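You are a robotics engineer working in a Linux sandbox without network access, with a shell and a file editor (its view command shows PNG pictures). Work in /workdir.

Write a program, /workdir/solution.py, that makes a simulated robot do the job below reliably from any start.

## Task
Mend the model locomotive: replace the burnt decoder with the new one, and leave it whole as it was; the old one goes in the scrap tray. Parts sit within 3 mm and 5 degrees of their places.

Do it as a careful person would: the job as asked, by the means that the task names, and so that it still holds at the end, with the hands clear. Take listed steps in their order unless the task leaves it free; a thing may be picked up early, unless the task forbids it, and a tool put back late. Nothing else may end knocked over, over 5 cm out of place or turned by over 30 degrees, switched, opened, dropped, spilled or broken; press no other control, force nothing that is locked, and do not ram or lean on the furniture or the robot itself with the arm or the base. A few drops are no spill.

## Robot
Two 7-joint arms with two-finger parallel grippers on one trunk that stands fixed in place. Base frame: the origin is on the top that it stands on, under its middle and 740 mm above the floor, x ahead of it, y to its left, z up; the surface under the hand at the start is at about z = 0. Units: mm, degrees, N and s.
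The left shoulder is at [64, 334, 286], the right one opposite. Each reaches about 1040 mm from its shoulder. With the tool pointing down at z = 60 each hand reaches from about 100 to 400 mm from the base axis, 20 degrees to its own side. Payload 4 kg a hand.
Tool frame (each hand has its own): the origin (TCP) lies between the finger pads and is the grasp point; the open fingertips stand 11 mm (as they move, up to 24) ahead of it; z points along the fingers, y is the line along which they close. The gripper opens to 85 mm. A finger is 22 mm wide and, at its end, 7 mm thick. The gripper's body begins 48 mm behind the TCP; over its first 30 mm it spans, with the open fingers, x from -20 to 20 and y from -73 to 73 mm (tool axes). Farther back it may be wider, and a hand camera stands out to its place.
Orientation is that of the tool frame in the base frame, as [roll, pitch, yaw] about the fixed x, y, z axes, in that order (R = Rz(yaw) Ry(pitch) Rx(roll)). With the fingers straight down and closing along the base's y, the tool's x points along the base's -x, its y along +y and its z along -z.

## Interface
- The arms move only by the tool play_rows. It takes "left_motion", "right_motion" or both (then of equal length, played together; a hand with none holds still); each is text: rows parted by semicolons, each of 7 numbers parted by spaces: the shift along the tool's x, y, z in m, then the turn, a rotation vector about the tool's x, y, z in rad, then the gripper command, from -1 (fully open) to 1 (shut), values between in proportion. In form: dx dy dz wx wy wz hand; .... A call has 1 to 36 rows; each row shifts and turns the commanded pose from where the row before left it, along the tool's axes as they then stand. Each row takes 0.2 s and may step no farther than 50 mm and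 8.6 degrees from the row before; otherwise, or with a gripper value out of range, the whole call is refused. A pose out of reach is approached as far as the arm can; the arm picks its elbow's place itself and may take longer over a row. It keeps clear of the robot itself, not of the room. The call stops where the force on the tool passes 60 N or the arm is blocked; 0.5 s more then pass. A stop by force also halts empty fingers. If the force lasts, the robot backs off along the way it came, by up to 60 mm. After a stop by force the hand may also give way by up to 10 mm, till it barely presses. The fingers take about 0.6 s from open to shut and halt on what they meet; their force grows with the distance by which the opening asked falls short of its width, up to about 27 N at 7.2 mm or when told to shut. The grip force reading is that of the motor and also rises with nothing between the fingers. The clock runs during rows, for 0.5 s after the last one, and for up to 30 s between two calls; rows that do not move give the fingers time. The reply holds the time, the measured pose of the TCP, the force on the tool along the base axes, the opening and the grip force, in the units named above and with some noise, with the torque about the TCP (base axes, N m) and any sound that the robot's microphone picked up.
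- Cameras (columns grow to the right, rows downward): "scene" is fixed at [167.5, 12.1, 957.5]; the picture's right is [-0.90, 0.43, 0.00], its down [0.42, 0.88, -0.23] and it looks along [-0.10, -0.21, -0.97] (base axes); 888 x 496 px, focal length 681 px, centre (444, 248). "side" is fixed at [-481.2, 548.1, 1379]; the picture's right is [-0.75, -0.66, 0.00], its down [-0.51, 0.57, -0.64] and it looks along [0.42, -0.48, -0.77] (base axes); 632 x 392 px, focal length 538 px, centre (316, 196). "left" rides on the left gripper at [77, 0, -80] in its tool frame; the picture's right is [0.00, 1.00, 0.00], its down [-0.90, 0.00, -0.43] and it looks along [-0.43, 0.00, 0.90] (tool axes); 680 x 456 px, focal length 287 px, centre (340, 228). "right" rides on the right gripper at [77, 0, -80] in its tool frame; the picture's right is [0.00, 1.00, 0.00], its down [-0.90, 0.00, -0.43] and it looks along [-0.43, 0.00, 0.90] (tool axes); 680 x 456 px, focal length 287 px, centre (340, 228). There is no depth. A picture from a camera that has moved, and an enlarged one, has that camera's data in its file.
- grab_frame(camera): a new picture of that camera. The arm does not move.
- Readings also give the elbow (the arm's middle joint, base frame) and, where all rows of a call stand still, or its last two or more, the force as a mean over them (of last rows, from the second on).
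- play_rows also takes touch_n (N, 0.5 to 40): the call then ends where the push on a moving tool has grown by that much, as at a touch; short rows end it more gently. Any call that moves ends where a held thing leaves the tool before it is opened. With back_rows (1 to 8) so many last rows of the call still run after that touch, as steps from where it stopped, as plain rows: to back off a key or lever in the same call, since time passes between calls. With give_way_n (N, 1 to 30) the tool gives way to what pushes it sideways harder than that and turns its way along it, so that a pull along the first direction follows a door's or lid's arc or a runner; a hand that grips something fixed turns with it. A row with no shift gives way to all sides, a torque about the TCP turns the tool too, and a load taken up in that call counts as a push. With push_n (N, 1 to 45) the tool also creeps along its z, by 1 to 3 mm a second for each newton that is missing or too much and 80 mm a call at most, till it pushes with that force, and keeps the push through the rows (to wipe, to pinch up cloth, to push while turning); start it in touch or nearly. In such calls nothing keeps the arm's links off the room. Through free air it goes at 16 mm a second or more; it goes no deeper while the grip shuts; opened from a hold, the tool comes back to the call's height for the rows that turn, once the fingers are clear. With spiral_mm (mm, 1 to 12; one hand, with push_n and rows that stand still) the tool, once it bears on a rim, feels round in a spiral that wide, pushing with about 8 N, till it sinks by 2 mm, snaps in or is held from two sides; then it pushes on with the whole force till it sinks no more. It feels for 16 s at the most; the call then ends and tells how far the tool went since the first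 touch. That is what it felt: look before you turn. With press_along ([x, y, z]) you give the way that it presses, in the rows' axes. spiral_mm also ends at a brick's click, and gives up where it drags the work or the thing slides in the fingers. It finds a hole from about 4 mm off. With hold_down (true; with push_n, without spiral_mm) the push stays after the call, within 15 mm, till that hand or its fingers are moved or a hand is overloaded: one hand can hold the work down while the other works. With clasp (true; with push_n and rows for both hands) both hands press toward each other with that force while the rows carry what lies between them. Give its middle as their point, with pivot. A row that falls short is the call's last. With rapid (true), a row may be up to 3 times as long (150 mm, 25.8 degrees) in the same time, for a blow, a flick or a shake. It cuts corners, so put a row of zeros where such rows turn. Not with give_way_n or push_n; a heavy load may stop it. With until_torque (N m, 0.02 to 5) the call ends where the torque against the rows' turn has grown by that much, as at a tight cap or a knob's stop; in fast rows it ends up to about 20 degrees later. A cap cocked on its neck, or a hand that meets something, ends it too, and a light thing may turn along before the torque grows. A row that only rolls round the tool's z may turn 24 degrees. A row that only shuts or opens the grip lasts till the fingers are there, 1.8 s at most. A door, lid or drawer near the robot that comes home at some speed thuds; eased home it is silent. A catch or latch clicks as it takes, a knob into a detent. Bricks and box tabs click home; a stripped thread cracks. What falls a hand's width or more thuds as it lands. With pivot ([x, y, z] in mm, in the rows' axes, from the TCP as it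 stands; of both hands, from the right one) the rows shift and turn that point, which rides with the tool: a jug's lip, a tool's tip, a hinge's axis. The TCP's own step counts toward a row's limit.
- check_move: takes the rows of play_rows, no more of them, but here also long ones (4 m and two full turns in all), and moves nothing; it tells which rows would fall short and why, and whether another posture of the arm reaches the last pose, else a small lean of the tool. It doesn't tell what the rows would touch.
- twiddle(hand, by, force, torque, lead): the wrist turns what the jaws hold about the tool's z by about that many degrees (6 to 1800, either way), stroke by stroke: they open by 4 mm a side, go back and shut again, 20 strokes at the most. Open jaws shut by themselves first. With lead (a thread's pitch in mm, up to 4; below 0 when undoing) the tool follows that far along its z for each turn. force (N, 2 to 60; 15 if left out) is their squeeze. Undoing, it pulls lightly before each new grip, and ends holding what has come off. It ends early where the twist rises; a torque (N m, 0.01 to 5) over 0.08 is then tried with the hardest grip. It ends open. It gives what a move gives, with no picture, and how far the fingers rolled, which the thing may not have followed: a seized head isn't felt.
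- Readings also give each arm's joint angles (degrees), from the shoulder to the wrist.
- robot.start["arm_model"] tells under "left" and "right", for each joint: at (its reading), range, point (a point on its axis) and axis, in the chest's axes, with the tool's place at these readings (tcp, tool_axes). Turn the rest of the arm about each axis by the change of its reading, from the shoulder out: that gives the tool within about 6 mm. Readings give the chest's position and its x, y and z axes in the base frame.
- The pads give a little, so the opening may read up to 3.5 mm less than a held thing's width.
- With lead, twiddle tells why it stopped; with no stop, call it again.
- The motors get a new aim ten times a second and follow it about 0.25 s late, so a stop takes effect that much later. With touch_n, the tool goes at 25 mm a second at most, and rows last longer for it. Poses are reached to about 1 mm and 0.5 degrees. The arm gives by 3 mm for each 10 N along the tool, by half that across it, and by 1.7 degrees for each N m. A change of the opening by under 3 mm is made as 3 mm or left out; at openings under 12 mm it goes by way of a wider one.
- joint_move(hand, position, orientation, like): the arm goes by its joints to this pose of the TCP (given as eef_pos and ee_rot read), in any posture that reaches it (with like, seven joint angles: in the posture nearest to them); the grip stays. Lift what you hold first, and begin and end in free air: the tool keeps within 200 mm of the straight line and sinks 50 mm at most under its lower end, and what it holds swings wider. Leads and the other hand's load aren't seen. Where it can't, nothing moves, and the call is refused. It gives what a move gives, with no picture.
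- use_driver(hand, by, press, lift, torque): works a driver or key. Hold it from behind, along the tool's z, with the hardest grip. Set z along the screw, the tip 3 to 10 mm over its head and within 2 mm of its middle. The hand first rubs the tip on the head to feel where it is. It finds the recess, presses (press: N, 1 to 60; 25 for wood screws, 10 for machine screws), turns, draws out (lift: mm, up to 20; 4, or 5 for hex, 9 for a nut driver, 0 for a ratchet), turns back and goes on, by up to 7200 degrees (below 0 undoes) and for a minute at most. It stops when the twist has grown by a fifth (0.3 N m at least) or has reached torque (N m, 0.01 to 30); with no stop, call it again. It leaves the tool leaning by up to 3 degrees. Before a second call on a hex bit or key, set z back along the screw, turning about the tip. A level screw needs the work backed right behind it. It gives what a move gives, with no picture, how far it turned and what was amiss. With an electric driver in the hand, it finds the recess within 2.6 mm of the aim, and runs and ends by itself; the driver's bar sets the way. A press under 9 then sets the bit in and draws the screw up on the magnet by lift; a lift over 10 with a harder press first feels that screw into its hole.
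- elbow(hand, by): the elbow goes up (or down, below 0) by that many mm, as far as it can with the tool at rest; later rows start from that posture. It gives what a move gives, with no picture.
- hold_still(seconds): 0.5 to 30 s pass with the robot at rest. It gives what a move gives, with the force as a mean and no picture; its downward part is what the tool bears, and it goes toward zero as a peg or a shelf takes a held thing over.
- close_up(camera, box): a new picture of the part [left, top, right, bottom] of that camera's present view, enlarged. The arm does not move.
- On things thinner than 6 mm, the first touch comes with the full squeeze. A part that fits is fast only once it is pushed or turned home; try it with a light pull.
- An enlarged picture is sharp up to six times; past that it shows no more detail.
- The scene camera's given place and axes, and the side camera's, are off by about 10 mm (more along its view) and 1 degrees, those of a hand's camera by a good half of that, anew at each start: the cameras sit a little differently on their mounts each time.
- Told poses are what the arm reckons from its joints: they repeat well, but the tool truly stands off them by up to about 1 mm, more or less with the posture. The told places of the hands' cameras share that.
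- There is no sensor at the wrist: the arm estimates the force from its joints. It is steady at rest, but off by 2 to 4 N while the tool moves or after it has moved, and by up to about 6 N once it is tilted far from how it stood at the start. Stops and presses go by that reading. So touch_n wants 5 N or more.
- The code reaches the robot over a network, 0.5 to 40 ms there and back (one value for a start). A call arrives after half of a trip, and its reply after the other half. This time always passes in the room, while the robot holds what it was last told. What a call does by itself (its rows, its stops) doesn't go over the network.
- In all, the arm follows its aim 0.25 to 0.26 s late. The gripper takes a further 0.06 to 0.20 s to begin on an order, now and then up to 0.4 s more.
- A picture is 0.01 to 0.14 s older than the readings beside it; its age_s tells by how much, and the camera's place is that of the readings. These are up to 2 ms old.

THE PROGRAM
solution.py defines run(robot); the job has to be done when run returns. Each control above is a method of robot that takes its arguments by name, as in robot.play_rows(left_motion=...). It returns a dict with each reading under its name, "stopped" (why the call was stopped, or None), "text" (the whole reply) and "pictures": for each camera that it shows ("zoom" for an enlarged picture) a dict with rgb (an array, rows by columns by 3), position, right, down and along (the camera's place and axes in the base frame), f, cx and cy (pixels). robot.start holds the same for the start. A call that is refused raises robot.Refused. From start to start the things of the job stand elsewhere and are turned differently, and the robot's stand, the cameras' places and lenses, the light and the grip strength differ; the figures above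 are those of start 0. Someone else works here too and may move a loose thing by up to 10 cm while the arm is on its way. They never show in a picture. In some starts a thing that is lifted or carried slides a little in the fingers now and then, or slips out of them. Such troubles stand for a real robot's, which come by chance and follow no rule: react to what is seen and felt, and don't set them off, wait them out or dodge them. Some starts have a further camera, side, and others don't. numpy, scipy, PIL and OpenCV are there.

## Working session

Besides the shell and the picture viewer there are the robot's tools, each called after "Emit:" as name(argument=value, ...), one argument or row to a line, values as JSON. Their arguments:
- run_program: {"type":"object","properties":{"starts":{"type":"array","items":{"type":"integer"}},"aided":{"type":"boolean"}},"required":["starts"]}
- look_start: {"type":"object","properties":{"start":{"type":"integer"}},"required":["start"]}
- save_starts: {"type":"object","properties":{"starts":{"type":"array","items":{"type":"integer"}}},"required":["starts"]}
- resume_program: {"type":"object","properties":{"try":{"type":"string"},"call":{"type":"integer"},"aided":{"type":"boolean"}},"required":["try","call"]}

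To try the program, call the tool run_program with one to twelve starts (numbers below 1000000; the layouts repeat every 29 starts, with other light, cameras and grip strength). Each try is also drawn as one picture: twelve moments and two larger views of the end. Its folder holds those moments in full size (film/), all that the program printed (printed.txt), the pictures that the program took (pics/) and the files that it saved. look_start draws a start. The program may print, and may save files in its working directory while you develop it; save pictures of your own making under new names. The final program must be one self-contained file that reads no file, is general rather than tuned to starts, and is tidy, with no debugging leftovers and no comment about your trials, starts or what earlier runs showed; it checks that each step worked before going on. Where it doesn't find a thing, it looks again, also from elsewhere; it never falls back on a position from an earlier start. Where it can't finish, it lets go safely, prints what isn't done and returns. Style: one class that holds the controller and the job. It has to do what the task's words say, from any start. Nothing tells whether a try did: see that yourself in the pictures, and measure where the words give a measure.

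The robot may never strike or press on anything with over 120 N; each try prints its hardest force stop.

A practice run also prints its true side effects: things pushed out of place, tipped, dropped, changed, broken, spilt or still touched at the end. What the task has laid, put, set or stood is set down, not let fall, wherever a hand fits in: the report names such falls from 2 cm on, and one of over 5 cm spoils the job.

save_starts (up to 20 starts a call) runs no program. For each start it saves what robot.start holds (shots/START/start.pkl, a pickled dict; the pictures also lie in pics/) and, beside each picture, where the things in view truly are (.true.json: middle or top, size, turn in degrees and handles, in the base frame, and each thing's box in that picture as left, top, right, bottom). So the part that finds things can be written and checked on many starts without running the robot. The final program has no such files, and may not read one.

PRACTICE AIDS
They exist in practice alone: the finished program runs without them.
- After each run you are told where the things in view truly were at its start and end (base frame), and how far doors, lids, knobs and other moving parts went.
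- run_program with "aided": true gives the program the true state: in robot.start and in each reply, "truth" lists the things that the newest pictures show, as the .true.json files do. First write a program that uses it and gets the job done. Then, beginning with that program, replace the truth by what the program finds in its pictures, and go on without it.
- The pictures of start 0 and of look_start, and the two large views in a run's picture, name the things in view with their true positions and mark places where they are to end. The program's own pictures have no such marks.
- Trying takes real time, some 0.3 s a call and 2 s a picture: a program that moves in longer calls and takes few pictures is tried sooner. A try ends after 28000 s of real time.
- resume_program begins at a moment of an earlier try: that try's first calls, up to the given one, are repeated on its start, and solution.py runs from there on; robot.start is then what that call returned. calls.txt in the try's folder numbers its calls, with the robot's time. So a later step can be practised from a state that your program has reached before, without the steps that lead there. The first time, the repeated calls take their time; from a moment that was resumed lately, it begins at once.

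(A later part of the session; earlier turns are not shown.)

```bash
cd /workdir; sed -n 800,1100p sol.py
```

```text
            T = pose(middle + height * UP + shift * inward, facing(now + swing))
            eye = (T @ self.camera_in_tool)[:3, 3]
            pixel = apply(inv(T @ self.camera_in_tool), middle)
            if (all(unit(eye - middle) @ other < .9 for other in used) and -.6 < pixel[1] / pixel[2] < .2
                    and abs(pixel[0] / pixel[2]) < .8 and self.strain(T) < .6 and self.clearance(T, 55) > 12
                    and self.in_sight(name, place, middle + 4 * UP, T) and self.way(T)):
                self.travel(T)
                views.append(self.look(points, margin))
                used.append(unit(eye - middle))
                if len(views) == 2:
                    break
        return views or [self.look()]

    def inspect(self, name):
        """Measures where the thing lies now, and looks for it anew if it has gone. Gives the pictures it used."""
        lost = name not in self.places
        for _ in range(5):
            if lost:
                self.hunt(name)
            views, expected = self.views_of(name), self.places[name]
            place, likeness = self.search(name, views)
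            lost = likeness < .45
            if not lost:
                self.places[name] = place
                if apart(place, expected)[0] < 20:
                    return views
        raise RuntimeError('the %s could not be made out' % name)

    def track(self, name):
        """Corrects the place of a thing from a close picture; it must be nearly where it was."""
        thing, prior = MODELS[name], self.places[name]
        views = [self.look(apply(prior, thing.corners))]
        place, share = self.fit(thing, prior, [2, 2, .6, .5, .5, 1.5], views)
        if share < .3 or self.likeness(thing, place, views) < .45:
            raise RuntimeError('the %s is not where it was' % name)
        self.places[name] = place

    def track_chassis(self, views):
        """Measures the chassis by its circuit board. It rolls on the rails, so it may have gone some way along them."""
        for again in (False, True):
            views = self.inspect('chassis') if again else views
            prior = level(self.places['chassis'], DECK)
            place, share = self.fit(MODELS['chassis'], prior, [3, 2, .5, .3, .3, 1], views, prior[:3, :3],
                                    reaches=(5, 3, 1.5, .8, .5))
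            if share > .35:
                self.places['chassis'] = place
                return
        raise RuntimeError('the circuit board does not show clearly')

    def check_grip(self):
        """Measures how the load sits in the fingers. It counts as slid only if that fits the picture much better."""
        held, thing, tool = self.held, MODELS[self.held.name], self.tool()
        if abs(self.width() - held.width) > 4:
            raise RuntimeError('the %s has left the fingers' % held.name)
        prior, axes, size = tool @ held.grip, tool[:3, :3], thing.size
        views = [self.look(apply(prior, thing.corners), size / 3)]
        fits = [self.fit(thing, prior, [.05] * 6, views, axes, (.8,)),
                self.fit(thing, prior, [1, 1, 1, .7, 1.5, .7], views, axes, (1.5, .8, .5))]
        if fits[1][1] < .85 or max(apart(fits[1][0], prior)) > 1.5:
            for sag, tilt in product((0, size / 6), (0, -12, 12, -25, 25)):
                T = nudged(raised(prior, -sag), [0, 0, 0, 0, tilt, 0], axes)
                T = self.climb(thing, T, views, [size / 12, 0, size / 12, 0, size / 20, 0], axes)
                T, _ = self.fit(thing, T, [5, 1, 5, .7, 8, .7], views, axes)
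                fits.append(self.fit(thing, T, [5, 1, 5, .7, 8, .7], views, axes, (1.5, .8, .5)))
        scores = [self.likeness(thing, T, views, 40) + share - min(sum(apart(T, prior)) / 100, .1) for T, share in fits]
        scores[0] += .08
        if max(scores) > .8:
            held.grip = inv(tool) @ fits[np.argmax(scores)][0]
        if max(scores) <= .8 or np.any(np.greater(apart(held.grip, held.first_grip), (2 + size / 7, 28))):
            raise RuntimeError('the %s has slid in the fingers' % held.name)

    def map_clutter(self):
        """Notes where the overviews show neither the table nor a known thing; wide patches count as tall."""
        layers = self.ground_map(self.overviews, 'table', 0)
        cells = np.insert(GRID[::2, ::2], 2, 0, axis=2)
        for layer, view in zip(layers, self.overviews):
            eye = self.camera(view)[:3, 3]
            hits = [ray_hits(SOLIDS[name] + [[-10], [10]], place, eye, cells.reshape(-1, 3) - eye).min(1)
                    for name, place in self.places.items()]
            hidden = np.isfinite(np.min(hits, axis=0)).reshape(cells.shape[:2])
            layer[hidden.repeat(2, 0).repeat(2, 1)] = np.nan
        unknown = np.uint8(np.isfinite(layers).any(0) & (np.nansum(layers, 0) < .5))
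        for width, height in ((14, 18), (38, 75)):
            patches = cv2.morphologyEx(unknown, cv2.MORPH_OPEN, np.ones((width // CELL,) * 2))
            self.clutter[height] = CELL * cv2.distanceTransform(1 - patches, cv2.DIST_L2, 5)

    def table_places(self, name, rotations=None, patch=64):
        """Poses for the thing on bare table, the best in each patch for each rotation.

        Their costs are low where it stands upright, with room and close by.
        """
        thing = MODELS[name]
        for layer in np.uint8(self.ground_map(self.overviews, 'table', 0) > .5):
            self.bare |= cv2.erode(cv2.medianBlur(layer, 3), np.ones((3, 3)))
        free = self.bare & np.array([self.distance(np.insert(row, 2, 10, axis=1), {name}) > 9.9 for row in GRID])
        room = CELL * cv2.distanceTransform(np.pad(free[1:-1, 1:-1], 1), cv2.DIST_L2, 5)
        spots = GRID[::4, ::4].reshape(-1, 2)
        patches = spots // patch @ [100, 1]
        remoteness = (norm(spots - HUB, axis=1) + norm(spots - self.shoulder, axis=1)) / 20
        if 'leaflet' in self.places:
            foot = apply(inv(self.places['leaflet']), np.insert(spots, 2, 0, axis=1))
            remoteness -= box_distance(SOLIDS['leaflet'], foot).clip(max=150) / 10
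        choices = []
        for rotation in rotations or [turn('z', yaw) @ rest for rest in thing.rests for yaw in range(0, 360, 15)]:
            outline = spots[:, None] + (thing.points[::len(thing.points) // 80] @ rotation.T)[:, :2]
            gap = sample(room, (outline - GRID[0, 0]) / CELL).min(1)
            cost = remoteness - gap.clip(max=25) + slant(rotation[:, 2]) / 12
            if name != 'new decoder' and 'new decoder' in self.places:
                cost += (80 - norm(outline - self.places['new decoder'][:2, 3], axis=2).min(1)).clip(0) / 3
            order = np.array([i for i in np.argsort(cost) if gap[i] >= 3], int)
            cheapest = order[np.unique(patches[order], return_index=True)[1]]
            choices += [(cost[i], resting(thing, rotation, spots[i], 0)) for i in cheapest]
        return choices

    def tray_places(self):
        """Poses for the burnt decoder in the tray, with costs that are low in the middle."""
        thing, tray = MODELS['burnt decoder'], self.places['tray']
        return [(np.hypot(x, y) / 3, resting(thing, tray[:3, :3] @ turn('z', yaw) @ rest, apply(tray, [x, y, 0]), 4))
                for rest, yaw, x, y in product(thing.rests, range(0, 360, 30), (0, -12, 12), (0, -9, 9))]

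    # Planning

    def home(self, name):
        return self.places['chassis'] @ HOMES[name]

    def pressing(self, grasp):
        """The pose of the hand when it has pressed home a thing that it holds so."""
        return self.home(grasp.name) @ inv(grasp.grip)

    def suits(self, tool, grasp, spare=RELEASE, margin=1.2):
        """Whether the hand fits in at that pose, both shut on the thing and opened by so much to spare."""
        return (slant(-tool[:3, 2]) < MOST_LEAN and abs(self.twist(tool)[0]) < 166 - margin
                and all(self.clearance(tool, grasp.width + gap, {grasp.name}) > margin for gap in (0, spare)))

    def serves(self, grasp, tilt=LEVEL_ENOUGH, margin=1.2):
        """Whether the thing can be pressed home as it is held."""
        return grasp.central and tilt_in_hand(grasp) < tilt and self.suits(self.pressing(grasp), grasp, margin=margin)

    def reaches(self, *stops, via=(), grasp=None):
        """Whether the hand gets to these poses with some room to spare toward the right arm."""
        nearer = [pose([*8 * unit(self.shoulder * [1, -1] - T[:2, 3]), 0]) @ T for T in stops]
        return self.way(*via, *nearer, grasp=grasp) is not None

    def strain(self, tool):
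        """A cost for poses of the hand that lean or lie near the wrist's limit, the robot or a pose that went wrong."""
        return (slant(-tool[:3, 2]) ** 2 / 300
                + max(0, abs(self.twist(tool)[0]) - 135) / 8
                + max(0, 30 - own_gap(tool)) / 2
                + sum(max(0, 20 - np.dot(apart(tool, T), [.5, .125])) for T in self.mishaps))

    def grasps(self, name, place, limit=181):
        """The ways to take the thing at that place so that it tilts by no more than limit in the hand, easiest first.

        With the limit LEVEL_ENOUGH they must also serve to press it home.
        """
        found, direct = [], limit == LEVEL_ENOUGH
        for way in fitting_grasps(name):
            tool = place @ inv(way.grip)
            if abs(tool[2, 1]) > .45 or slant(-tool[:3, 2]) > MOST_LEAN or tilt_in_hand(way) > limit:
                continue
            for lift, spare in product((0, 2, 4) if direct else (0, 2, 4, 6), (12, RELEASE)):
                T = raised(tool, lift)
                grasp = Bag(name=name, grip=inv(T) @ place, width=way.width, spare=spare, central=way.central)
                if (self.suits(T, grasp, spare) and self.in_sight(name, place, apply(place, way.spot), T)
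                        and (not direct or self.serves(grasp))):
                    # Seen square on, a face tells little about the tilt.
                    square_on = abs(unit((inv(grasp.grip) @ self.camera_in_tool)[:3, 3])).max() > .96
                    grasp.cost = (way.cost + self.strain(T) + 10 * abs(T[2, 1]) + lift - spare / 3 + 2 * square_on
                                  + max(0, 5 - self.clearance(T, way.width + spare, {name}))
                                  + (1.5 * self.strain(self.pressing(grasp)) if direct else tilt_in_hand(grasp) / 5))
                    found.append(grasp)
                    break
        return sorted(found, key=lambda grasp: grasp.cost)

    def place_for(self, grasp, choices, limit, via=()):
        """The cheapest of the choices (cost, place) where a thing that is held so can be set down, or None.

        A thing that is still needed must lie so that the next grasp can bring its tilt in the hand within the limit.
        """
        needed = grasp.name != 'burnt decoder'
        tools = [(cost, place @ inv(grasp.grip)) for cost, place in choices
                 if not needed or slant(place[:3, 2]) < limit + MOST_LEAN]
        tools = [(cost, tool) for cost, tool in tools if slant(-tool[:3, 2]) < MOST_LEAN]
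        if not tools or limit > max(LEVEL_ENOUGH, tilt_in_hand(grasp)) or (via and not self.way(*via)):
            return None
        tools.sort(key=lambda choice: choice[0] + self.strain(choice[1]) + apart(choice[1], self.aim['left'])[1] / 40)
        unreachable = []
        for tool in islice((tool for _, tool in tools if self.suits(tool, grasp)), 150):
            if len(unreachable) >= 12 or any(sum(apart(tool, T)) < 40 for T in unreachable):
                continue
            place = tool @ grasp.grip
            if needed:
                onward = self.grasps(grasp.name, place, limit)
                if not onward:
                    continue
                reached = (self.reaches(tool, place @ inv(onward[0].grip), via=via, grasp=grasp)
                           and (limit > LEVEL_ENOUGH or self.reaches(self.pressing(onward[0]))))
            else:
                reached = self.way(*via, tool, grasp=grasp)
            if reached:
                return place
            unreachable.append(tool)
        return None

    def best_place(self, grasp, choices):
        """The place that gets a thing that is held so furthest toward its goal, or None."""
        places = (self.place_for(grasp, choices, limit) for limit in TILT_STEPS)
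        return next((place for place in places if place is not None), None)

    def choose_grasp(self, name):
        """A grasp in which the thing can go to its goal, or else to a place where it can be taken better, or None."""
        place, scrap = self.places[name], name == 'burnt decoder'
        for grasp in [] if scrap else self.grasps(name, place, LEVEL_ENOUGH)[:8]:
            if self.reaches(self.pressing(grasp), via=[place @ inv(grasp.grip)], grasp=grasp):
                return grasp
        choices = self.tray_places() if scrap else self.table_places(name)
        others = [grasp for grasp in self.grasps(name, place) if grasp.central or not self.latched[name]]
        for limit, grasp in product(TILT_STEPS[:1] if scrap else TILT_STEPS, others[:40]):
            if self.place_for(grasp, choices, limit, [place @ inv(grasp.grip)]) is not None:
                return grasp
        return None

    def choose_drag(self, name):
        """Where the shut fingertips can bear on the thing, and a shift that slides it to where it can be taken."""
        thing, place = MODELS[name], self.places[name]
        body, outline = apply(place, corners(thing.boxes[:1])), apply(place, thing.points[::5]).clip([-1e3, -1e3, 8])
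        top = [*body.mean(0)[:2], body[:, 2].max()]
        tools = [pose(top, facing(heading, lean)) @ pose([0, 0, -finger_length(0)])
                 for heading, lean in product(range(0, 360, 15), (0, -20, 20))]
        tools = sorted([T for T in tools if self.clearance(T, 0, {name}) > 1], key=self.strain)
        goals = self.table_places(name, [place[:3, :3]], 24)
        shifts = [(cost, (goal - place)[:3, 3] * [1, 1, 0]) for cost, goal in goals]
        # Dragged sideways, a thing tends to roll over.
        shifts = sorted([way for way in shifts if 20 < norm(way[1]) < 120],
                        key=lambda way: way[0] + norm(way[1]) / 10 - 30 * (unit(way[1]) @ place[:3, 0]) ** 2)
        least, tries = min(3, self.distance(outline, {name}).min()) - 1, 0
        for _, shift in shifts:
            steps = np.linspace(0, shift, 12)
            if self.distance(np.concatenate(outline + steps[:, None]), {name}).min() < least:
                continue
            fitting = [T for T in tools if all(self.clearance(pose(step) @ T, 0, {name}) > 1 for step in steps[1::2])]
            for tool in fitting[:12:4] if self.grasps(name, pose(shift) @ place) else []:
                tries += 1
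                if tries < 12 and self.way(tool, pose(shift) @ tool):
                    return tool, shift
        raise RuntimeError('the %s lies so that the hand cannot take it' % name)

    # Handling

    def holding(self, name):
        return self.held is not None and self.held.name == name

    def seated(self, name, distance=3, angle=5):
        """Whether the thing was last seen that close to its home on the chassis."""
        return np.all(np.less(apart(self.places[name], self.home(name)), (distance, angle)))

    def in_tray(self):
        middle = apply(inv(self.places['tray']), self.places['burnt decoder'][:3, 3])
        return abs(middle[0]) < 36 and abs(middle[1]) < 31 and middle[2] < 24

    def shut_on(self, name):
        """Shuts the fingers, and gives the pose of the tool as they took hold.

        On a clipped-on shell they shut with the hand already rising: the squeeze alone may free the clips, which catch
        again unless the shell leaves at once.
        """
        start, tool = self.aim['left'], self.tool()
        self.last_taken = name
        if name != 'shell' or not self.latched[name]:
            self.set_jaws(0)
            return self.tool()
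        self.move(raised(start, -3))
        wide, self.opening['left'] = self.opening['left'], 0
        self.play([raised(start, 3 * row) for row in range(6)], openings=[wide] + [0] * 5)
        if self.latched[name]:
            self.move(raised(start, 2), step=1.5)
        return raised(tool, 2)

    def pick(self, grasp):
        """Closes the fingers on the thing, looking once more just above it and with the fingers round it."""
        name = grasp.name
        self.set_jaws(grasp.width + grasp.spare)
        goal = self.places[name] @ inv(grasp.grip)
        away = unit(UP - goal[2, 1] * goal[:3, 1]) * (np.ptp(MODELS[name].corners[:, 2]) + 4)
        self.mishaps.append(goal)
        self.travel(pose(away) @ goal)
        self.track(name)
        self.settle(pose(away) @ self.places[name] @ inv(grasp.grip))
        if self.move(pose(-away) @ self.aim['left'], step=4, still=1, touch_n=7):
            raise RuntimeError('the fingers met something beside the %s' % name)
        self.track(name)
        self.settle(self.places[name] @ inv(grasp.grip))
        tool = self.shut_on(name)
        if abs(self.width() - grasp.width) > 3:
            self.set_jaws(grasp.width + grasp.spare)
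            raise RuntimeError('the fingers did not close on the %s' % name)
        self.mishaps.pop()
        grasp.grip = grasp.first_grip = inv(tool) @ self.places.pop(name)
        self.held = grasp

    def unplug(self):
```

```bash
cd /workdir; sed -n 1100,1380p sol.py; cat tail.py; cat res.sh; cat mk.sh
```

```text
    def unplug(self):
        """Rocks a decoder loose and draws it slowly out; a straight pull would lift the chassis off the rails."""
        name, start = self.held.name, self.aim['left']
        pivot = self.home(name) @ pose([0, 0, -4.5])
        for angle in (-9, -12, 9):
            rocked = pivot @ pose(rotation=turn('y', angle)) @ inv(pivot) @ start
            self.move(rocked, angle=1.4)
            self.move(pose(8.5 * UP + pivot[:3, 0] * angle / 9) @ rocked, step=.7)
            if not self.latched[name]:
                return
            self.move(start, step=1, angle=1.5)

    def drag(self, name):
        """Slides a thing out of a spot that is too cramped for a grasp."""
        tool, shift = self.choose_drag(name)
        self.set_jaws(0)
        self.travel(raised(tool, 12))
        if self.move(raised(tool, -6), step=1.5, touch_n=5):
            bearing = raised(self.aim['left'], -2.2)
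            self.move(bearing, pose(shift) @ bearing, step=4)
        self.places[name] = pose(shift) @ self.places[name]
        self.move(raised(self.aim['left'], 40), step=8)

    def take(self, name):
        """Takes the thing and lifts it, easing it off the chassis if it sits there."""
        fast = self.seated(name, 5, 10)
        self.latched[name] &= fast
        grasp = self.choose_grasp(name)
        if not grasp:
            if not fast:
                self.drag(name)
            raise RuntimeError('there was no room to take the %s' % name)
        self.pick(grasp)
        if fast and name != 'shell':
            self.unplug()
        if self.latched[name]:
            self.mishaps.append(self.aim['left'])
            raise RuntimeError('the %s did not come loose' % name)
        over_chassis = (self.tool() @ self.held.grip)[2, 3] > DECK - 10
        self.move(raised(self.aim['left'], 55 if over_chassis and name == 'shell' else 30), step=10, still=2)
        self.check_grip()

    def release(self):
        """Opens the fingers and draws the hand up off the thing."""
        held, self.held, tool = self.held, None, self.tool()
        self.places[held.name] = tool @ held.grip
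        self.set_jaws(held.width + RELEASE)
        self.back_off(pose(45 * unit(UP - tool[2, 1] * tool[:3, 1])) @ self.aim['left'], 10)

    def carry(self, choices):
        """Takes the load to just above the best of the places, and gives that place."""
        for _ in range(3):
            place = self.best_place(self.held, choices)
            if place is None:
                raise RuntimeError('there is no room for the %s' % self.held.name)
            tool = place @ inv(self.held.grip)
            self.travel(raised(tool, 35))
            self.check_grip()
            if max(apart(place @ inv(self.held.grip), tool)) < 4:
                break
        return place

    def set_down(self, place):
        """Lowers the load gently to its place and lets go."""
        tool = place @ inv(self.held.grip)
        self.settle(raised(tool, 30))
        if self.move(raised(tool, 3), step=4, touch_n=6) or self.move(raised(tool, -.7), step=1, still=1, touch_n=6):
            self.check_grip()
            if (self.tool() @ self.held.grip - place)[2, 3] > 3.5 + MODELS[self.held.name].size / 20:
                self.mishaps.append(tool)
                raise RuntimeError('something is in the way of the %s' % self.held.name)
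        self.release()

    def press_home(self):
        """Lines the load up over its home on the chassis and presses it in, feeling for the way if it meets a rim."""
        name = self.held.name
        hover, force, rims = PRESSING[name]

        def goal(height):
            return raised(self.pressing(self.held), height)

        def height():
            return (self.tool() - goal(0))[2, 3]

        for rim in rims:
            back = unit((goal(0) @ self.camera_in_tool - goal(0))[:3, 3] * [1, 1, 0]) * MODELS[name].size * -.55
            self.travel(pose(back) @ goal(60))
            self.track_chassis([self.look(apply(self.places['chassis'], MODELS['chassis'].corners), 10)])
            for _ in range(3):
                self.check_grip()
                if max(apart(self.tool(), goal(hover + 18))) < 4:
                    break
                self.travel(goal(hover + 18))
            self.settle(goal(hover))
            start = self.aim['left']
            self.move(raised(start, -hover), step=1, touch_n=6)
            if rim < height() < 10:
                down = list(-self.aim['left'][2, :3])
                self.move(self.aim['left'], still=3, push_n=force, spiral_mm=3, press_along=down)
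            if height() < rim:
                self.move(raised(self.aim['left'], -height() - force / 3), step=1, touch_n=force)
            if self.latched[name]:
                self.move(raised(self.tool(), -2), step=2)
                return
            self.back_off(raised(start, 10), 2)
        raise RuntimeError('the %s did not snap home' % name)

    # The job

    def park_right_arm(self):
        """Raises the left hand and puts the right one aside, if possible with its upper arm leaning away."""
        self.rise('left')
        self.move(pose(RESTS['right']['position'], turn('xyz', RESTS['right']['orientation'])), hand='right')
        self.attempt(lambda: self.rest('right'))

    def survey(self):
        """Finds the things, and calibrates the hand camera on the shell."""
        for index in range(3):
            self.overlook(index)
        self.balance_colours(self.overviews[0])
        self.find_flat('leaflet', self.overviews)
        if not self.spot('shell', self.overviews):
            self.hunt('shell')
        place = self.climb(MODELS['shell'], level(self.places['shell'], DECK), self.overviews, [8, 8, 0, 0, 0, 4])
        self.places['shell'] = place
        views = []
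        for spot, swing in (([45, 0, 135], 80), ([-45, 0, 135], -80), ([0, 0, 100], 0)):
            stops = [place @ pose(spot, facing(share * swing)) for share in (1, .7, .4)]
            self.travel(next(filter(self.way, stops), stops[0]))
            views.append(self.look(apply(place, MODELS['shell'].corners), 18))
        place = self.calibrate(place, views)
        self.places.update({'shell': place, 'chassis': place, 'burnt decoder': place @ SOCKET})
        self.find_flat('leaflet', self.overviews)
        self.find_flat('pad', self.overviews)
        for name in ('tray', 'new decoder'):
            if not self.spot(name, self.overviews):
                self.hunt(name)
        self.map_clutter()

    def remove_shell(self):
        if not self.holding('shell'):
            self.inspect('shell')
            if self.latched['shell']:
                self.places['chassis'] = level(self.places['shell'], DECK) @ inv(HOMES['shell'])
            outline = apply(inv(self.places['chassis']) @ self.places['shell'], MODELS['shell'].points)
            if box_distance(SOLIDS['chassis'], outline).min() > 20:
                return
            self.take('shell')
        self.set_down(self.carry(self.table_places('shell')))

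    def scrap_burnt_decoder(self):
        name = 'burnt decoder'
        if not self.holding(name):
            views = self.inspect(name)
            if self.in_tray():
                return
            if self.seated(name, 15, 12):
                self.track_chassis(views)
            if self.seated(name, 5, 10):
                self.places[name] = self.home(name)
            self.take(name)
        for _ in range(3):
            place, tray = self.carry(self.tray_places()), self.places['tray']
            if self.fit_tray(tray, [self.look()])[1] > .5:
                break
            if not self.find_flat('tray', self.views_of('tray', (140, 210), 150)):
                self.hunt('tray')
            if apart(tray, self.places['tray'])[0] < 8:
                place = self.carry(self.tray_places())
                break
        self.set_down(place)
        self.inspect(name)
        if not self.in_tray():
            raise RuntimeError('the burnt decoder is not in the tray')

    def take_for_pressing(self, name):
        """Takes the thing so that it can be pressed home, setting it down for a better grasp where that is needed."""
        for _ in range(4):
            if not self.holding(name):
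                self.inspect(name)
                self.take(name)
            if self.serves(self.held, 32, -.5) and self.way(self.pressing(self.held)):
                return
            # It must not go back to where it lay.
            self.mishaps.append(raised(self.aim['left'], -30))
            self.set_down(self.carry(self.table_places(name)))
        raise RuntimeError('the %s could not be turned the right way' % name)

    def install(self, name):
        """Presses the thing home on the chassis, unless it has snapped in already, and checks how it sits."""
        if not self.latched[name]:
            self.take_for_pressing(name)
            self.press_home()
        if self.held:
            self.release()
        views = self.inspect(name)
        if name != 'shell':
            self.track_chassis(views)
            self.latched[name] &= self.seated(name, 8, 15)
        if not (self.latched[name] and self.seated(name)):
            raise RuntimeError('the %s does not sit in its place' % name)

    def recover(self):
        """Gets the hand clear and empty after a setback."""
        self.reading = self.ask('hold_still', seconds=.5)
        if self.held and abs(self.width() - self.held.width) > 4:
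            lost, self.held = self.held, None
            self.set_jaws(lost.width + RELEASE)
        elif self.held and self.latched[self.held.name]:
            self.release()
        if not self.held and self.aim['left'][2, 3] < 100:
            self.move(raised(self.aim['left'], 45), step=10)
        aside = pose(20 * unit(np.r_[HUB - self.aim['left'][:2, 3], 0])) @ self.aim['left']
        if own_gap(self.aim['left']) < 30 and self.is_clear(aside, self.held, 3):
            self.move(aside, step=10)
        if self.held:
            self.put_aside()

    def put_aside(self):
        """Lowers the load onto bare table close by, which sets it level again if it hangs askew, and lets go."""
        held = self.held
        here = self.tool() @ held.grip
        choices = [(cost + apart(place, here)[0] / 10, place) for cost, place in self.table_places(held.name)]
        for grip in (held.grip, held.first_grip):
            place = self.best_place(Bag(**vars(held) | {'grip': grip}), choices)
            if place is not None:
                tool = place @ inv(grip)
                self.travel(raised(tool, MODELS[held.name].size / 2))
                self.move(raised(tool, -1), step=3, still=1, touch_n=10)
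                self.release()
                return
        raise RuntimeError('there is no room for the %s' % held.name)

    def put_down_here(self):
        self.move(raised(self.aim['left'], 15 - self.aim['left'][2, 3]), step=4, touch_n=6)
        self.release()

    def attempt(self, action):
        """Tells whether the action worked."""
        try:
            action()
            return True
        except (RuntimeError, self.robot.Refused) as trouble:
            print('Setback:', trouble)
            return False

    def run(self):
        steps = [('parking the right arm', self.park_right_arm),
                 ('finding the things', self.survey),
                 ('taking the shell off', self.remove_shell),
                 ('putting the burnt decoder in the scrap tray', self.scrap_burnt_decoder),
                 ('plugging the new decoder in', lambda: self.install('new decoder')),
                 ('putting the shell back on', lambda: self.install('shell'))]
        setbacks = 0
        while steps and setbacks < 8:
            if self.attempt(steps[0][1]):
                print('Done:', steps.pop(0)[0])
                setbacks = 0
            else:
                self.attempt(self.recover)
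                setbacks += 1
                if setbacks % 2 == 0 and not self.held:
                    self.attempt(lambda: self.rest('left'))
        for letting_go in (self.put_aside, self.put_down_here):
            if self.held:
                self.attempt(letting_go)
        self.attempt(lambda: self.travel(OVERLOOKS[1]))
        if steps:
            print('Not done:', '; '.join(title for title, _ in steps))


def run(robot):
    Mender(robot).run()


# ---- development logging (not part of the final program)
import pickle as _pk, time as _tm, traceback as _tb, os as _os
_LOG = []
def _six(T): return np.r_[T[:3,3],Rotation.from_matrix(T[:3,:3]).as_euler('xyz',degrees=True)]
def _f(v,n=1): return '['+' '.join(('%.'+str(n)+'f')%x for x in v)+']'
def _log(s): _LOG.append(s)
class _Proxy:
    def __init__(s, r): s.r=r; s.start=r.start; s.Refused=r.Refused; s.n=0; s.truth={}; s.checks=0; s.t=0; s.t0=_tm.time()
    def __getattr__(s, name):
        f=getattr(s.r,name)
        def call(**k):
            s.n+=1
            if _tm.time()-s.t0>1700: raise TimeoutError('watchdog')
            try: o=f(**k)
            except s.Refused as e:
                _log('%3d   %s REFUSED %s'%(s.n,name,str(e)[:200])); raise
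            for t in o.get('truth') or []: s.truth[t['name']]=t
            extra=' | '.join(l[:300] for l in o['text'].split('\n') if l and not l.startswith(('left_','right_','chest','time_s','left joints','right joints')))
            if name=='check_move':
                s.checks+=1
                if 'every row is in reach' not in extra: _log('%3d   check %s'%(s.n,extra[:170]))
            elif 'left_eef_pos' in o:
                s.t=o['time_s']; rows=k.get('left_motion','').count(';')+1
                _log('%3d   t%.0f %s%d %s %s F%s w%.1f %s %s'%(s.n,s.t,name[0],rows,_f(o['left_eef_pos']),_f(o['left_ee_rot']),_f(o['left_wrist_force']),o['left_gripper_width'],'T%g'%k['touch_n'] if 'touch_n' in k else '',extra))
            return o
        return call
def _draw(M,thing,T,view,label):
    im=np.ascontiguousarray(view.rgb[:,:,::-1].clip(0,255).astype(np.uint8))
    local=inv(M.camera(view))@T; allp=project(view,local,thing.corners)[0]
    lo,hi=allp.min(0).clip(0,view.size),allp.max(0).clip(0,view.size); c=(lo+hi)/2; k=max(680/view.size[0],min(4,(np.array([680,456])/(hi-lo+100)).min())); o=c-np.array([680,456])/k/2
    im=cv2.warpAffine(im,np.array([[k,0,-o[0]*k],[0,k,-o[1]*k]],float),(680,456),flags=cv2.INTER_CUBIC)
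    P=lambda u:tuple(int(round(a*8)) for a in np.clip((u-o)*k,-3000,3000))
    for b in allp.reshape(-1,8,2):
        for i in range(8):
            for j in (1,2,4):
                if not i&j: cv2.line(im,P(b[i]),P(b[i|j]),(0,255,0),1,cv2.LINE_AA,3)
    m=M.match_edges(thing,T,view,.6)
    if m:
        for p in m.pixels: cv2.circle(im,P(p),9,(255,0,255),-1,cv2.LINE_AA,3)
    cv2.putText(im,label,(5,20),0,.6,(0,255,255),2); return im
_TN={'shell':'locomotive shell','chassis':'locomotive chassis','new decoder':'new decoder','burnt decoder':'burnt decoder','tray':'scrap tray','pad':'antistatic pad','leaflet':'locomotive leaflet'}
class _Dev(Mender):
    def __init__(s,robot):
        s.all=[]; s.ov=[]; s.events=[]; super().__init__(robot)
    def view(s,p):
        v=super().view(p); v.raw=p['rgb']; return v
    def look(s,*a,**k):
        v=super().look(*a,**k); v.id=len(s.all); v.truth=dict(s.robot.truth); v.call=s.robot.n; v.raw=cv2.imencode('.png',v.raw)[1].tobytes(); s.all.append(v)
        if len(s.all)>14: s.all[-14]=Bag(**{k:x for k,x in vars(s.all[-14]).items() if k not in('rgb','masks')})
        return v
    def tr(s,name):
        t=s.robot.truth.get(_TN[name])
        return ' truth %s y%s t%s'%(t['centre'],t['yaw'],t['tilt']) if t else ''
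    def note(s,what,name,T,views,extra=''):
        n=len(s.events); s.events.append(dict(what=what,name=name,T=T,views=[v.id for v in views],mount=s.mount_error.copy(),places=dict(s.places),held=s.held and dict(vars(s.held))))
        _log('E%d %s %s %s v%s %s%s'%(n,what,name,_f(_six(T)) if T is not None else None,[v.id for v in views],extra,s.tr(name)))
        if T is not None and name in MODELS:
            for v in views[-2:]: s.ov.append(('%02d_%d'%(n,v.id),cv2.imencode('.jpg',_draw(s,MODELS[name],T,v,'E%d %s %s v%d'%(n,what,name,v.id)))[1].tobytes()))
    def fit(s,*a,**k):
        r=super().fit(*a,**k); s.share=r[1]; s.fitted=r[0]
        if k.get('calibrate'): s.note('cal','shell',r[0],a[3],'share %.2f mount %s'%(r[1],_f(s.mount_error,2)))
        return r
    def search(s,name,views,*a,**k):
        t=_tm.process_time(); r=super().search(name,views,*a,**k); s.note('search',name,r[0],views,'like %.2f cpu %.0f'%(r[1],_tm.process_time()-t)); return r
    def find_flat(s,name,views,*a,**k):
        r=super().find_flat(name,views,*a,**k); s.note('flat',name,s.places.get(name),views,str(r)); return r
    def fit_tray(s,prior,views):
        r=super().fit_tray(prior,views)
        if len(views)==1: s.note('traycheck','tray',r[0],views,'share %.2f'%r[1])
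        return r
    def pick(s,g):
        _log('## pick %s w%d tool %s'%(g.name,g.width,_f(_six(s.places[g.name]@inv(g.grip)),0))); return super().pick(g)
    def track(s,name,*a,**k):
        try: return super().track(name,*a,**k)
        finally: s.note('track',name,s.fitted,s.all[-1:],'share %.2f'%s.share)
    def track_chassis(s,views,*a,**k):
        try: return super().track_chassis(views,*a,**k)
        finally: s.note('board','chassis',s.fitted,views,'share %.2f'%s.share)
    def check_grip(s,*a,**k):
        n=s.held.name
        try: return super().check_grip(*a,**k)
        finally:
            if s.held: s.note('grip',n,s.tool()@s.held.grip,s.all[-1:],'in hand %s'%(_f(_six(s.held.grip@pose(rotation=facing(0))))))
_print=print
def print(*a):
    if a[0]!='Done:': _print(*a)
    _log('## '+' '.join(map(str,a)))
def run(robot):
    P=_Proxy(robot); M=_Dev(P); t0=_tm.time()
    try: M.run()
    except Exception: print(_tb.format_exc()[-500:])
    _print('calls',P.n,'checks',P.checks,'pics',len(M.all),'sim',round(P.t),'real',round(_tm.time()-t0),'cpu',round(_tm.process_time()))
    open('log.txt','w').write('\n'.join(_LOG)+'\n')
    _pk.dump(dict(views=[{k:x for k,x in vars(v).items() if k not in('rgb','masks')} for v in M.all],events=M.events,ov=dict(M.ov),balance=M.balance,clutter=M.clutter),open('dev.pkl','wb'))
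def _resumed(robot, folder, ev, start, opening):
    P=_Proxy(robot); now=robot.start; P.start=_pk.load(open('/workdir/shots/%d/start.pkl'%(start%29),'rb')); M=_Dev(P)
    D=_pk.load(open('/workdir/runs/%s/dev.pkl'%folder,'rb')); e=D['events'][ev]
    M.reading=now; M.aim={h:M.tool(h) for h in M.aim}; M.opening['left']=opening; M.balance=D['balance']; M.mount_error=e['mount']; M.places=e['places']; M.clutter=D['clutter'] if isinstance(D['clutter'],dict) else {75:D['clutter']}; M.held=e['held'] and Bag(**e['held'])
    for v in D['views'][:3]:
        v=dict(v); v['rgb']=cv2.GaussianBlur(cv2.imdecode(np.frombuffer(v['raw'],np.uint8),1).astype(np.float32),(0,0),1); v['masks']={}; M.overviews.append(Bag(**v))
    return P,M
def _dump(M):
    open('log.txt','w').write('\n'.join(_LOG)+'\n')
    _pk.dump(dict(views=[{k:x for k,x in vars(v).items() if k not in('rgb','masks')} for v in M.all],events=M.events,ov=dict(M.ov),balance=M.balance,clutter=M.clutter),open('dev.pkl','wb'))
#!/bin/sh
# res.sh folder event start opening first_step(2=shell off,3=scrap,4=plug,5=refit) [extra python]
cd /workdir; cat sol.py tail.py > solution.py; cat >> solution.py <<EOT

def run(robot):
    P,M=_resumed(robot,'$1',$2,$3,$4); k=$5; t0=_tm.time()
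    M.park_right_arm=M.survey=lambda:None
    if k>2: M.remove_shell=lambda:None; M.latched['shell']=False
    if k>3: M.scrap_burnt_decoder=lambda:None; M.latched['burnt decoder']=False
    if k>4:
        inst=M.install; M.install=lambda n: n=='shell' and inst(n); M.latched['new decoder']=True
    e=_pk.load(open('/workdir/runs/$1/dev.pkl','rb'))['events'][$2]
    if e['what']=='search': M.places[e['name']]=e['T']
    if M.held: M.last_taken=M.held.name; M.held.first_grip=M.held.grip; M.held.loose=False
    $6
    try: M.run()
    except Exception: print(_tb.format_exc()[-500:])
    _print('calls',P.n,'checks',P.checks,'pics',len(M.all),'sim',round(P.t),'real',round(_tm.time()-t0)); _dump(M)
EOT
python -c "import solution" && echo built
#!/bin/sh
cd /workdir && cat sol.py tail.py > solution.py && python -c "import solution" && echo built
```

```bash
cd /workdir; grep -nE '^(E|##)' runs/062_start247/log.txt | cut -c1-220 | sed -n 1,140p
```

```text
3:## Done: parking the right arm
8:E0 flat leaflet [308.0 -178.0 0.0 0.0 26.8 1.0] v[0, 1, 2] True truth [406.0, -173.0, 133.0] y-89.0 t0
9:E1 search shell [180.3 -226.1 41.9 1.7 -3.6 -90.6] v[0, 1, 2] like 0.85 cpu 5 truth [180.0, -219.0, 79.0] y-90.0 t0
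13:E2 cal shell [179.7 -221.2 51.0 -0.0 0.0 -89.9] v[0, 1, 2, 3, 4, 5] share 0.87 mount [-0.08 4.14 -0.66 0.14 -0.01 -0.23] truth [180.0, -219.0, 79.0] y-90.0 t0
14:E3 cal shell [179.6 -221.2 51.0 -0.1 -0.0 -90.0] v[0, 1, 2, 3, 4, 5] share 0.88 mount [-0.18 4.17 -0.63 0.15 0.01 -0.23] truth [180.0, -219.0, 79.0] y-90.0 t0
15:E4 flat leaflet [310.0 -182.0 0.0 0.0 26.8 2.0] v[0, 1, 2] True truth [406.0, -173.0, 133.0] y-89.0 t0
16:E5 flat pad [160.0 -56.0 0.0 0.0 0.0 88.0] v[0, 1, 2] True truth [160.0, -55.0, 6.0] y-90.0 t0
17:E6 flat tray [71.0 -165.6 0.0 0.0 0.0 81.4] v[0, 1, 2] True truth [70.0, -163.0, 11.0] y-99.0 t0
18:E7 search new decoder [96.6 -67.8 10.2 3.6 3.0 90.1] v[0, 1, 2] like 0.59 cpu 17 truth [98.0, -66.0, 10.0] y88.0 t0
19:## Done: finding the things
22:E8 search shell [179.9 -221.5 51.5 0.1 0.0 -89.9] v[6, 7] like 0.92 cpu 2 truth [180.0, -219.0, 79.0] y-90.0 t0
23:## pick shell w38 tool [180 -225 78 -180 0 -90]
26:E9 track shell [179.9 -221.6 51.0 0.0 -0.2 -89.9] v[8] share 0.94 truth [180.0, -219.0, 79.0] y-90.0 t0
29:E10 track shell [180.0 -221.4 50.9 0.0 0.0 -90.1] v[9] share 0.92 truth [180.0, -219.0, 79.0] y-90.0 t0
35:E11 grip shell [180.2 -221.8 120.3 0.4 0.6 -90.0] v[10] in hand [-2.8 -0.2 27.4 0.2 -0.4 0.0] truth [180.0, -220.0, 149.0] y-90.0 t0
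37:E12 grip shell [142.6 26.2 35.2 0.1 0.1 -0.3] v[11] in hand [-3.5 0.9 26.9 0.2 -0.3 0.1] truth [142.0, 27.0, 64.0] y0.0 t0
43:## Done: taking the shell off
47:E13 search burnt decoder [179.6 -241.1 64.9 -1.8 -0.8 -89.5] v[12, 13] like 0.87 cpu 5 truth [180.0, -240.0, 64.0] y-90.0 t0
48:E14 board chassis [179.9 -220.9 51.2 -0.2 -0.4 -90.0] v[12, 13] share 0.92 truth [180.0, -220.0, 46.0] y-90.0 t0
49:## pick burnt decoder w18 tool [180 -241 87 180 -0 -90]
52:E15 track burnt decoder [179.8 -241.2 64.8 -0.1 -0.1 -90.3] v[14] share 0.80 truth [180.0, -240.0, 64.0] y-90.0 t0
55:E16 track burnt decoder [179.7 -241.2 64.6 -0.0 -0.1 -90.0] v[15] share 0.76 truth [180.0, -240.0, 64.0] y-90.0 t0
63:E17 grip burnt decoder [180.1 -238.6 103.3 0.1 -9.1 -90.0] v[16] in hand [0.1 -0.1 22.0 -0.3 -0.1 0.2] truth [180.0, -237.0, 103.0] y-90.0 t9
65:E18 grip burnt decoder [72.2 -166.3 48.8 0.4 -1.0 -128.5] v[17] in hand [-0.4 -0.9 22.9 -0.2 0.8 0.2] truth [72.0, -165.0, 49.0] y-128.0 t0
66:E19 traycheck tray [68.8 -164.9 0.0 0.0 0.0 81.6] v[18] share 0.78 truth [70.0, -163.0, 11.0] y-99.0 t0
78:E20 search burnt decoder [71.7 -165.6 14.0 0.5 0.2 -128.2] v[19, 20] like 0.85 cpu 4 truth [72.0, -164.0, 14.0] y-128.0 t0
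79:## Done: putting the burnt decoder in the scrap tray
82:E21 search new decoder [98.2 -67.0 10.4 -0.1 -0.4 87.4] v[21, 22] like 0.86 cpu 3 truth [98.0, -66.0, 10.0] y88.0 t0
83:## pick new decoder w30 tool [98 -67 32 -180 -0 -3]
86:E22 track new decoder [98.2 -67.0 10.4 -0.1 -0.4 87.4] v[23] share 0.00 truth [46.0, -77.0, 10.0] y90.0 t180
87:## Setback: the new decoder is not where it was
93:E23 search new decoder [45.0 -78.1 8.9 179.0 1.3 91.3] v[24, 25] like 0.45 cpu 9 truth [46.0, -77.0, 10.0] y90.0 t180
97:E24 search new decoder [44.2 -79.9 8.0 38.8 0.8 94.0] v[26, 27, 28] like 0.46 cpu 14 truth [46.0, -77.0, 10.0] y90.0 t180
100:E25 search new decoder [45.6 -78.6 11.1 179.5 0.0 90.6] v[29, 30] like 0.75 cpu 11 truth [46.0, -77.0, 10.0] y90.0 t180
101:## pick new decoder w18 tool [46 -85 29 -179 20 -89]
104:E26 track new decoder [45.5 -77.9 10.3 179.9 0.4 90.3] v[31] share 1.00 truth [46.0, -77.0, 10.0] y90.0 t180
109:E27 track new decoder [45.5 -77.7 10.0 180.0 0.5 90.4] v[32] share 0.96 truth [46.0, -77.0, 10.0] y90.0 t180
114:E28 grip new decoder [45.5 -77.8 39.9 180.0 0.5 90.4] v[33] in hand [-0.2 -0.4 20.0 179.9 -20.2 -179.9] truth [45.0, -78.0, 40.0] y90.0 t180
116:E29 grip new decoder [86.9 -69.2 47.1 -179.9 0.4 89.8] v[34] in hand [0.4 0.1 19.1 179.8 -20.7 -179.3] truth [87.0, -68.0, 47.0] y90.0 t179
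127:E30 search new decoder [87.8 -68.7 10.5 -178.6 0.0 90.4] v[35, 36] like 0.81 cpu 4 truth [88.0, -68.0, 10.0] y91.0 t180
128:## pick new decoder w18 tool [88 -75 29 178 20 -90]
131:E31 track new decoder [87.7 -68.6 10.3 -179.0 0.2 90.9] v[37] share 0.96 truth [88.0, -68.0, 10.0] y91.0 t180
134:E32 track new decoder [87.7 -68.4 10.3 -179.2 0.1 90.8] v[38] share 0.91 truth [88.0, -68.0, 10.0] y91.0 t180
139:E33 grip new decoder [87.2 -69.2 40.9 -179.3 1.2 91.4] v[39] in hand [0.5 0.4 19.1 -179.8 -21.3 179.4] truth [88.0, -68.0, 40.0] y91.0 t180
141:E34 grip new decoder [0.5 -100.7 44.0 -179.9 -0.5 75.2] v[40] in hand [1.3 -0.3 20.1 -179.5 -20.7 179.3] truth [1.0, -99.0, 43.0] y75.0 t178
150:E35 search new decoder [0.8 -100.1 11.2 179.3 -0.4 74.5] v[41, 42] like 0.72 cpu 11 truth [1.0, -99.0, 10.0] y74.0 t180
151:## pick new decoder w18 tool [-1 -106 29 -179 20 -105]
154:E36 track new decoder [0.6 -99.7 10.2 179.6 0.5 74.2] v[43] share 1.00 truth [1.0, -99.0, 10.0] y74.0 t180
157:E37 track new decoder [0.7 -99.8 10.5 179.5 0.9 74.4] v[44] share 0.93 truth [1.0, -99.0, 10.0] y74.0 t180
162:E38 grip new decoder [1.1 -100.1 40.4 179.4 0.9 74.4] v[45] in hand [0.2 -0.3 20.0 -179.9 -20.4 -180.0] truth [1.0, -99.0, 40.0] y75.0 t180
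166:E39 grip new decoder [255.2 5.5 46.0 -180.0 -0.2 75.2] v[46] in hand [0.3 -0.2 20.1 -179.9 -20.4 -180.0] truth [255.0, 7.0, 46.0] y75.0 t179
178:E40 search new decoder [255.2 5.7 10.4 -179.8 0.2 75.5] v[47, 48] like 0.80 cpu 4 truth [255.0, 7.0, 10.0] y75.0 t180
179:## pick new decoder w18 tool [252 -8 25 -180 -50 75]
182:E41 track new decoder [254.8 5.7 10.8 -179.9 0.2 75.4] v[49] share 0.86 truth [255.0, 7.0, 10.0] y75.0 t180
185:E42 track new decoder [254.7 5.9 10.0 -179.9 0.1 75.3] v[50] share 0.88 truth [255.0, 7.0, 10.0] y75.0 t180
189:E43 grip new decoder [255.0 6.2 39.8 -179.9 0.0 75.3] v[51] in hand [-2.0 0.1 20.1 -179.8 -50.1 -0.1] truth [255.0, 7.0, 40.0] y75.0 t180
192:E44 grip new decoder [-5.3 -132.8 48.0 17.1 87.5 18.0] v[52] in hand [-3.4 -1.4 22.8 178.3 -52.3 1.1] truth [-7.0, -131.0, 48.0] y1.0 t89
198:## Setback: the new decoder could not be turned the right way
202:## Setback: the arm fell short of its aim
206:E45 search new decoder [-9.8 -132.0 16.2 -151.0 89.3 -151.9] v[53, 54] like 0.79 cpu 8 truth [-10.0, -131.0, 15.0] y-1.0 t90
207:## pick new decoder w18 tool [8 -132 28 -179 -51 179]
210:E46 track new decoder [-10.3 -132.1 15.7 -140.7 89.0 -141.3] v[55] share 0.45 truth [-10.0, -131.0, 15.0] y-1.0 t90
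214:E47 track new decoder [-10.4 -132.2 15.8 -132.2 88.9 -132.6] v[56] share 0.38 truth [-10.0, -131.0, 15.0] y-1.0 t90
221:E48 grip new decoder [-14.6 -133.0 44.7 -177.4 71.0 -178.6] v[57] in hand [3.7 -0.9 25.5 0.5 -58.2 180.0] truth [-9.0, -132.0, 45.0] y-75.0 t90
223:E49 grip new decoder [88.9 -44.3 49.4 19.1 90.0 3.9] v[58] in hand [3.5 -0.9 25.3 0.5 -58.3 180.0] truth [94.0, -44.0, 52.0] y-14.0 t71
234:E50 search new decoder [98.4 -46.5 15.6 -175.1 89.1 169.1] v[59, 60] like 0.78 cpu 6 truth [99.0, -45.0, 15.0] y-15.0 t90
235:## pick new decoder w18 tool [116 -51 27 -180 -51 164]
238:E51 track new decoder [97.8 -45.9 15.6 117.3 89.4 102.0] v[61] share 0.53 truth [99.0, -45.0, 15.0] y-15.0 t90
244:E52 track new decoder [98.3 -45.9 15.6 29.7 89.0 14.2] v[62] share 0.35 truth [99.0, -45.0, 15.0] y-15.0 t90
250:E53 grip new decoder [92.0 -43.3 44.2 177.8 72.1 162.8] v[63] in hand [4.8 0.7 24.6 -0.3 -58.6 179.8] truth [96.0, -45.0, 44.0] y146.0 t91
252:E54 grip new decoder [87.5 -69.4 50.6 61.7 89.8 31.6] v[64] in hand [4.5 -1.1 24.3 0.0 -58.6 179.6] truth [91.0, -70.0, 52.0] y-31.0 t73
261:E55 search new decoder [95.9 -72.7 15.5 -66.3 89.7 -95.3] v[65, 66] like 0.66 cpu 7 truth [96.0, -71.0, 15.0] y150.0 t90
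262:## pick new decoder w18 tool [112 -81 32 -180 -50 151]
265:E56 track new decoder [94.9 -71.9 15.2 109.8 89.7 79.9] v[67] share 0.53 truth [96.0, -71.0, 15.0] y150.0 t90
269:E57 track new decoder [95.3 -72.3 15.3 -9.6 89.2 -39.9] v[68] share 0.39 truth [96.0, -71.0, 15.0] y150.0 t90
273:E58 grip new decoder [91.8 -70.4 45.5 -179.0 72.7 150.7] v[69] in hand [2.1 -0.5 27.2 0.7 -58.2 179.6] truth [96.0, -72.0, 45.0] y176.0 t90
275:E59 grip new decoder [56.0 -76.4 49.3 -137.2 89.5 -151.9] v[70] in hand [1.9 -1.1 27.4 0.8 -58.2 179.5] truth [60.0, -76.0, 50.0] y-16.0 t73
284:E60 search new decoder [64.3 -78.1 16.1 -151.0 88.7 -164.9] v[71, 72] like 0.76 cpu 7 truth [65.0, -77.0, 15.0] y165.0 t90
285:## pick new decoder w18 tool [82 -82 28 -179 -51 165]
289:E61 track new decoder [63.9 -77.7 15.8 150.2 89.5 135.7] v[73] share 0.53 truth [65.0, -77.0, 15.0] y165.0 t90
293:E62 track new decoder [64.1 -77.9 15.4 7.8 89.3 -7.2] v[74] share 0.36 truth [65.0, -77.0, 15.0] y165.0 t90
300:E63 grip new decoder [58.9 -78.0 44.1 179.3 72.6 164.1] v[75] in hand [4.4 -0.7 24.7 -0.0 -58.4 -179.9] truth [63.0, -78.0, 44.0] y85.0 t90
304:E64 grip new decoder [33.1 106.4 49.0 99.5 89.7 114.0] v[76] in hand [3.6 -1.1 26.9 0.3 -58.5 -180.0] truth [37.0, 109.0, 50.0] y15.0 t72
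307:## Setback: the arm fell short of its aim
317:E65 search new decoder [93.6 108.2 15.8 -98.8 89.8 -98.9] v[77, 78] like 0.73 cpu 8 truth [94.0, 110.0, 15.0] y0.0 t90
319:## pick new decoder w18 tool [106 108 32 180 30 -0]
322:E66 track new decoder [92.9 108.5 14.8 -159.6 89.8 -159.6] v[79] share 0.90 truth [94.0, 110.0, 15.0] y0.0 t90
325:E67 track new decoder [92.8 108.5 14.9 -176.9 89.3 -177.0] v[80] share 0.83 truth [94.0, 110.0, 15.0] y0.0 t90
329:E68 grip new decoder [92.7 108.2 44.3 176.0 89.4 175.9] v[81] in hand [-3.3 0.7 20.8 -0.4 -59.8 0.3] truth [94.0, 109.0, 44.0] y87.0 t90
331:E69 grip new decoder [88.4 -43.3 48.6 160.0 89.6 145.1] v[82] in hand [-3.1 0.7 20.9 -0.4 -59.9 0.3] truth [90.0, -43.0, 49.0] y21.0 t90
342:E70 search new decoder [90.5 -44.2 16.0 -167.3 88.3 178.1] v[83, 84] like 0.80 cpu 8 truth [91.0, -43.0, 15.0] y-15.0 t90
345:## pick new decoder w18 tool [106 -48 30 180 42 -15]
348:E71 track new decoder [89.6 -43.8 15.3 -176.5 89.0 168.8] v[85] share 0.90 truth [91.0, -43.0, 15.0] y-15.0 t90
351:E72 track new decoder [89.7 -43.6 15.3 -178.7 88.8 166.3] v[86] share 1.00 truth [91.0, -43.0, 15.0] y-15.0 t90
355:E73 grip new decoder [89.9 -43.6 45.0 -178.5 88.9 166.5] v[87] in hand [-3.5 -0.4 21.0 0.4 -50.3 -0.2] truth [91.0, -44.0, 45.0] y-119.0 t90
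358:## Setback: stopped in row 29 (left hand): the held thing left the tool; the commanded pose is now the measured one
368:E74 search new decoder [283.8 -29.5 8.0 42.4 2.3 -172.2] v[88, 89, 90] like 0.59 cpu 16 truth [284.0, -25.0, 10.0] y-170.0 t180
371:E75 search new decoder [283.7 -26.2 11.0 179.3 -0.5 -169.2] v[91, 92] like 0.73 cpu 11 truth [284.0, -25.0, 10.0] y-170.0 t180
384:## pick new decoder w18 tool [270 -29 26 -179 -50 10]
387:E76 track new decoder [283.8 -26.0 10.8 179.4 -0.6 -169.4] v[93] share 0.83 truth [284.0, -25.0, 10.0] y-170.0 t180
391:E77 track new decoder [283.5 -26.1 10.5 179.6 -0.6 -169.6] v[94] share 0.78 truth [284.0, -25.0, 10.0] y-170.0 t180
393:## n play
```

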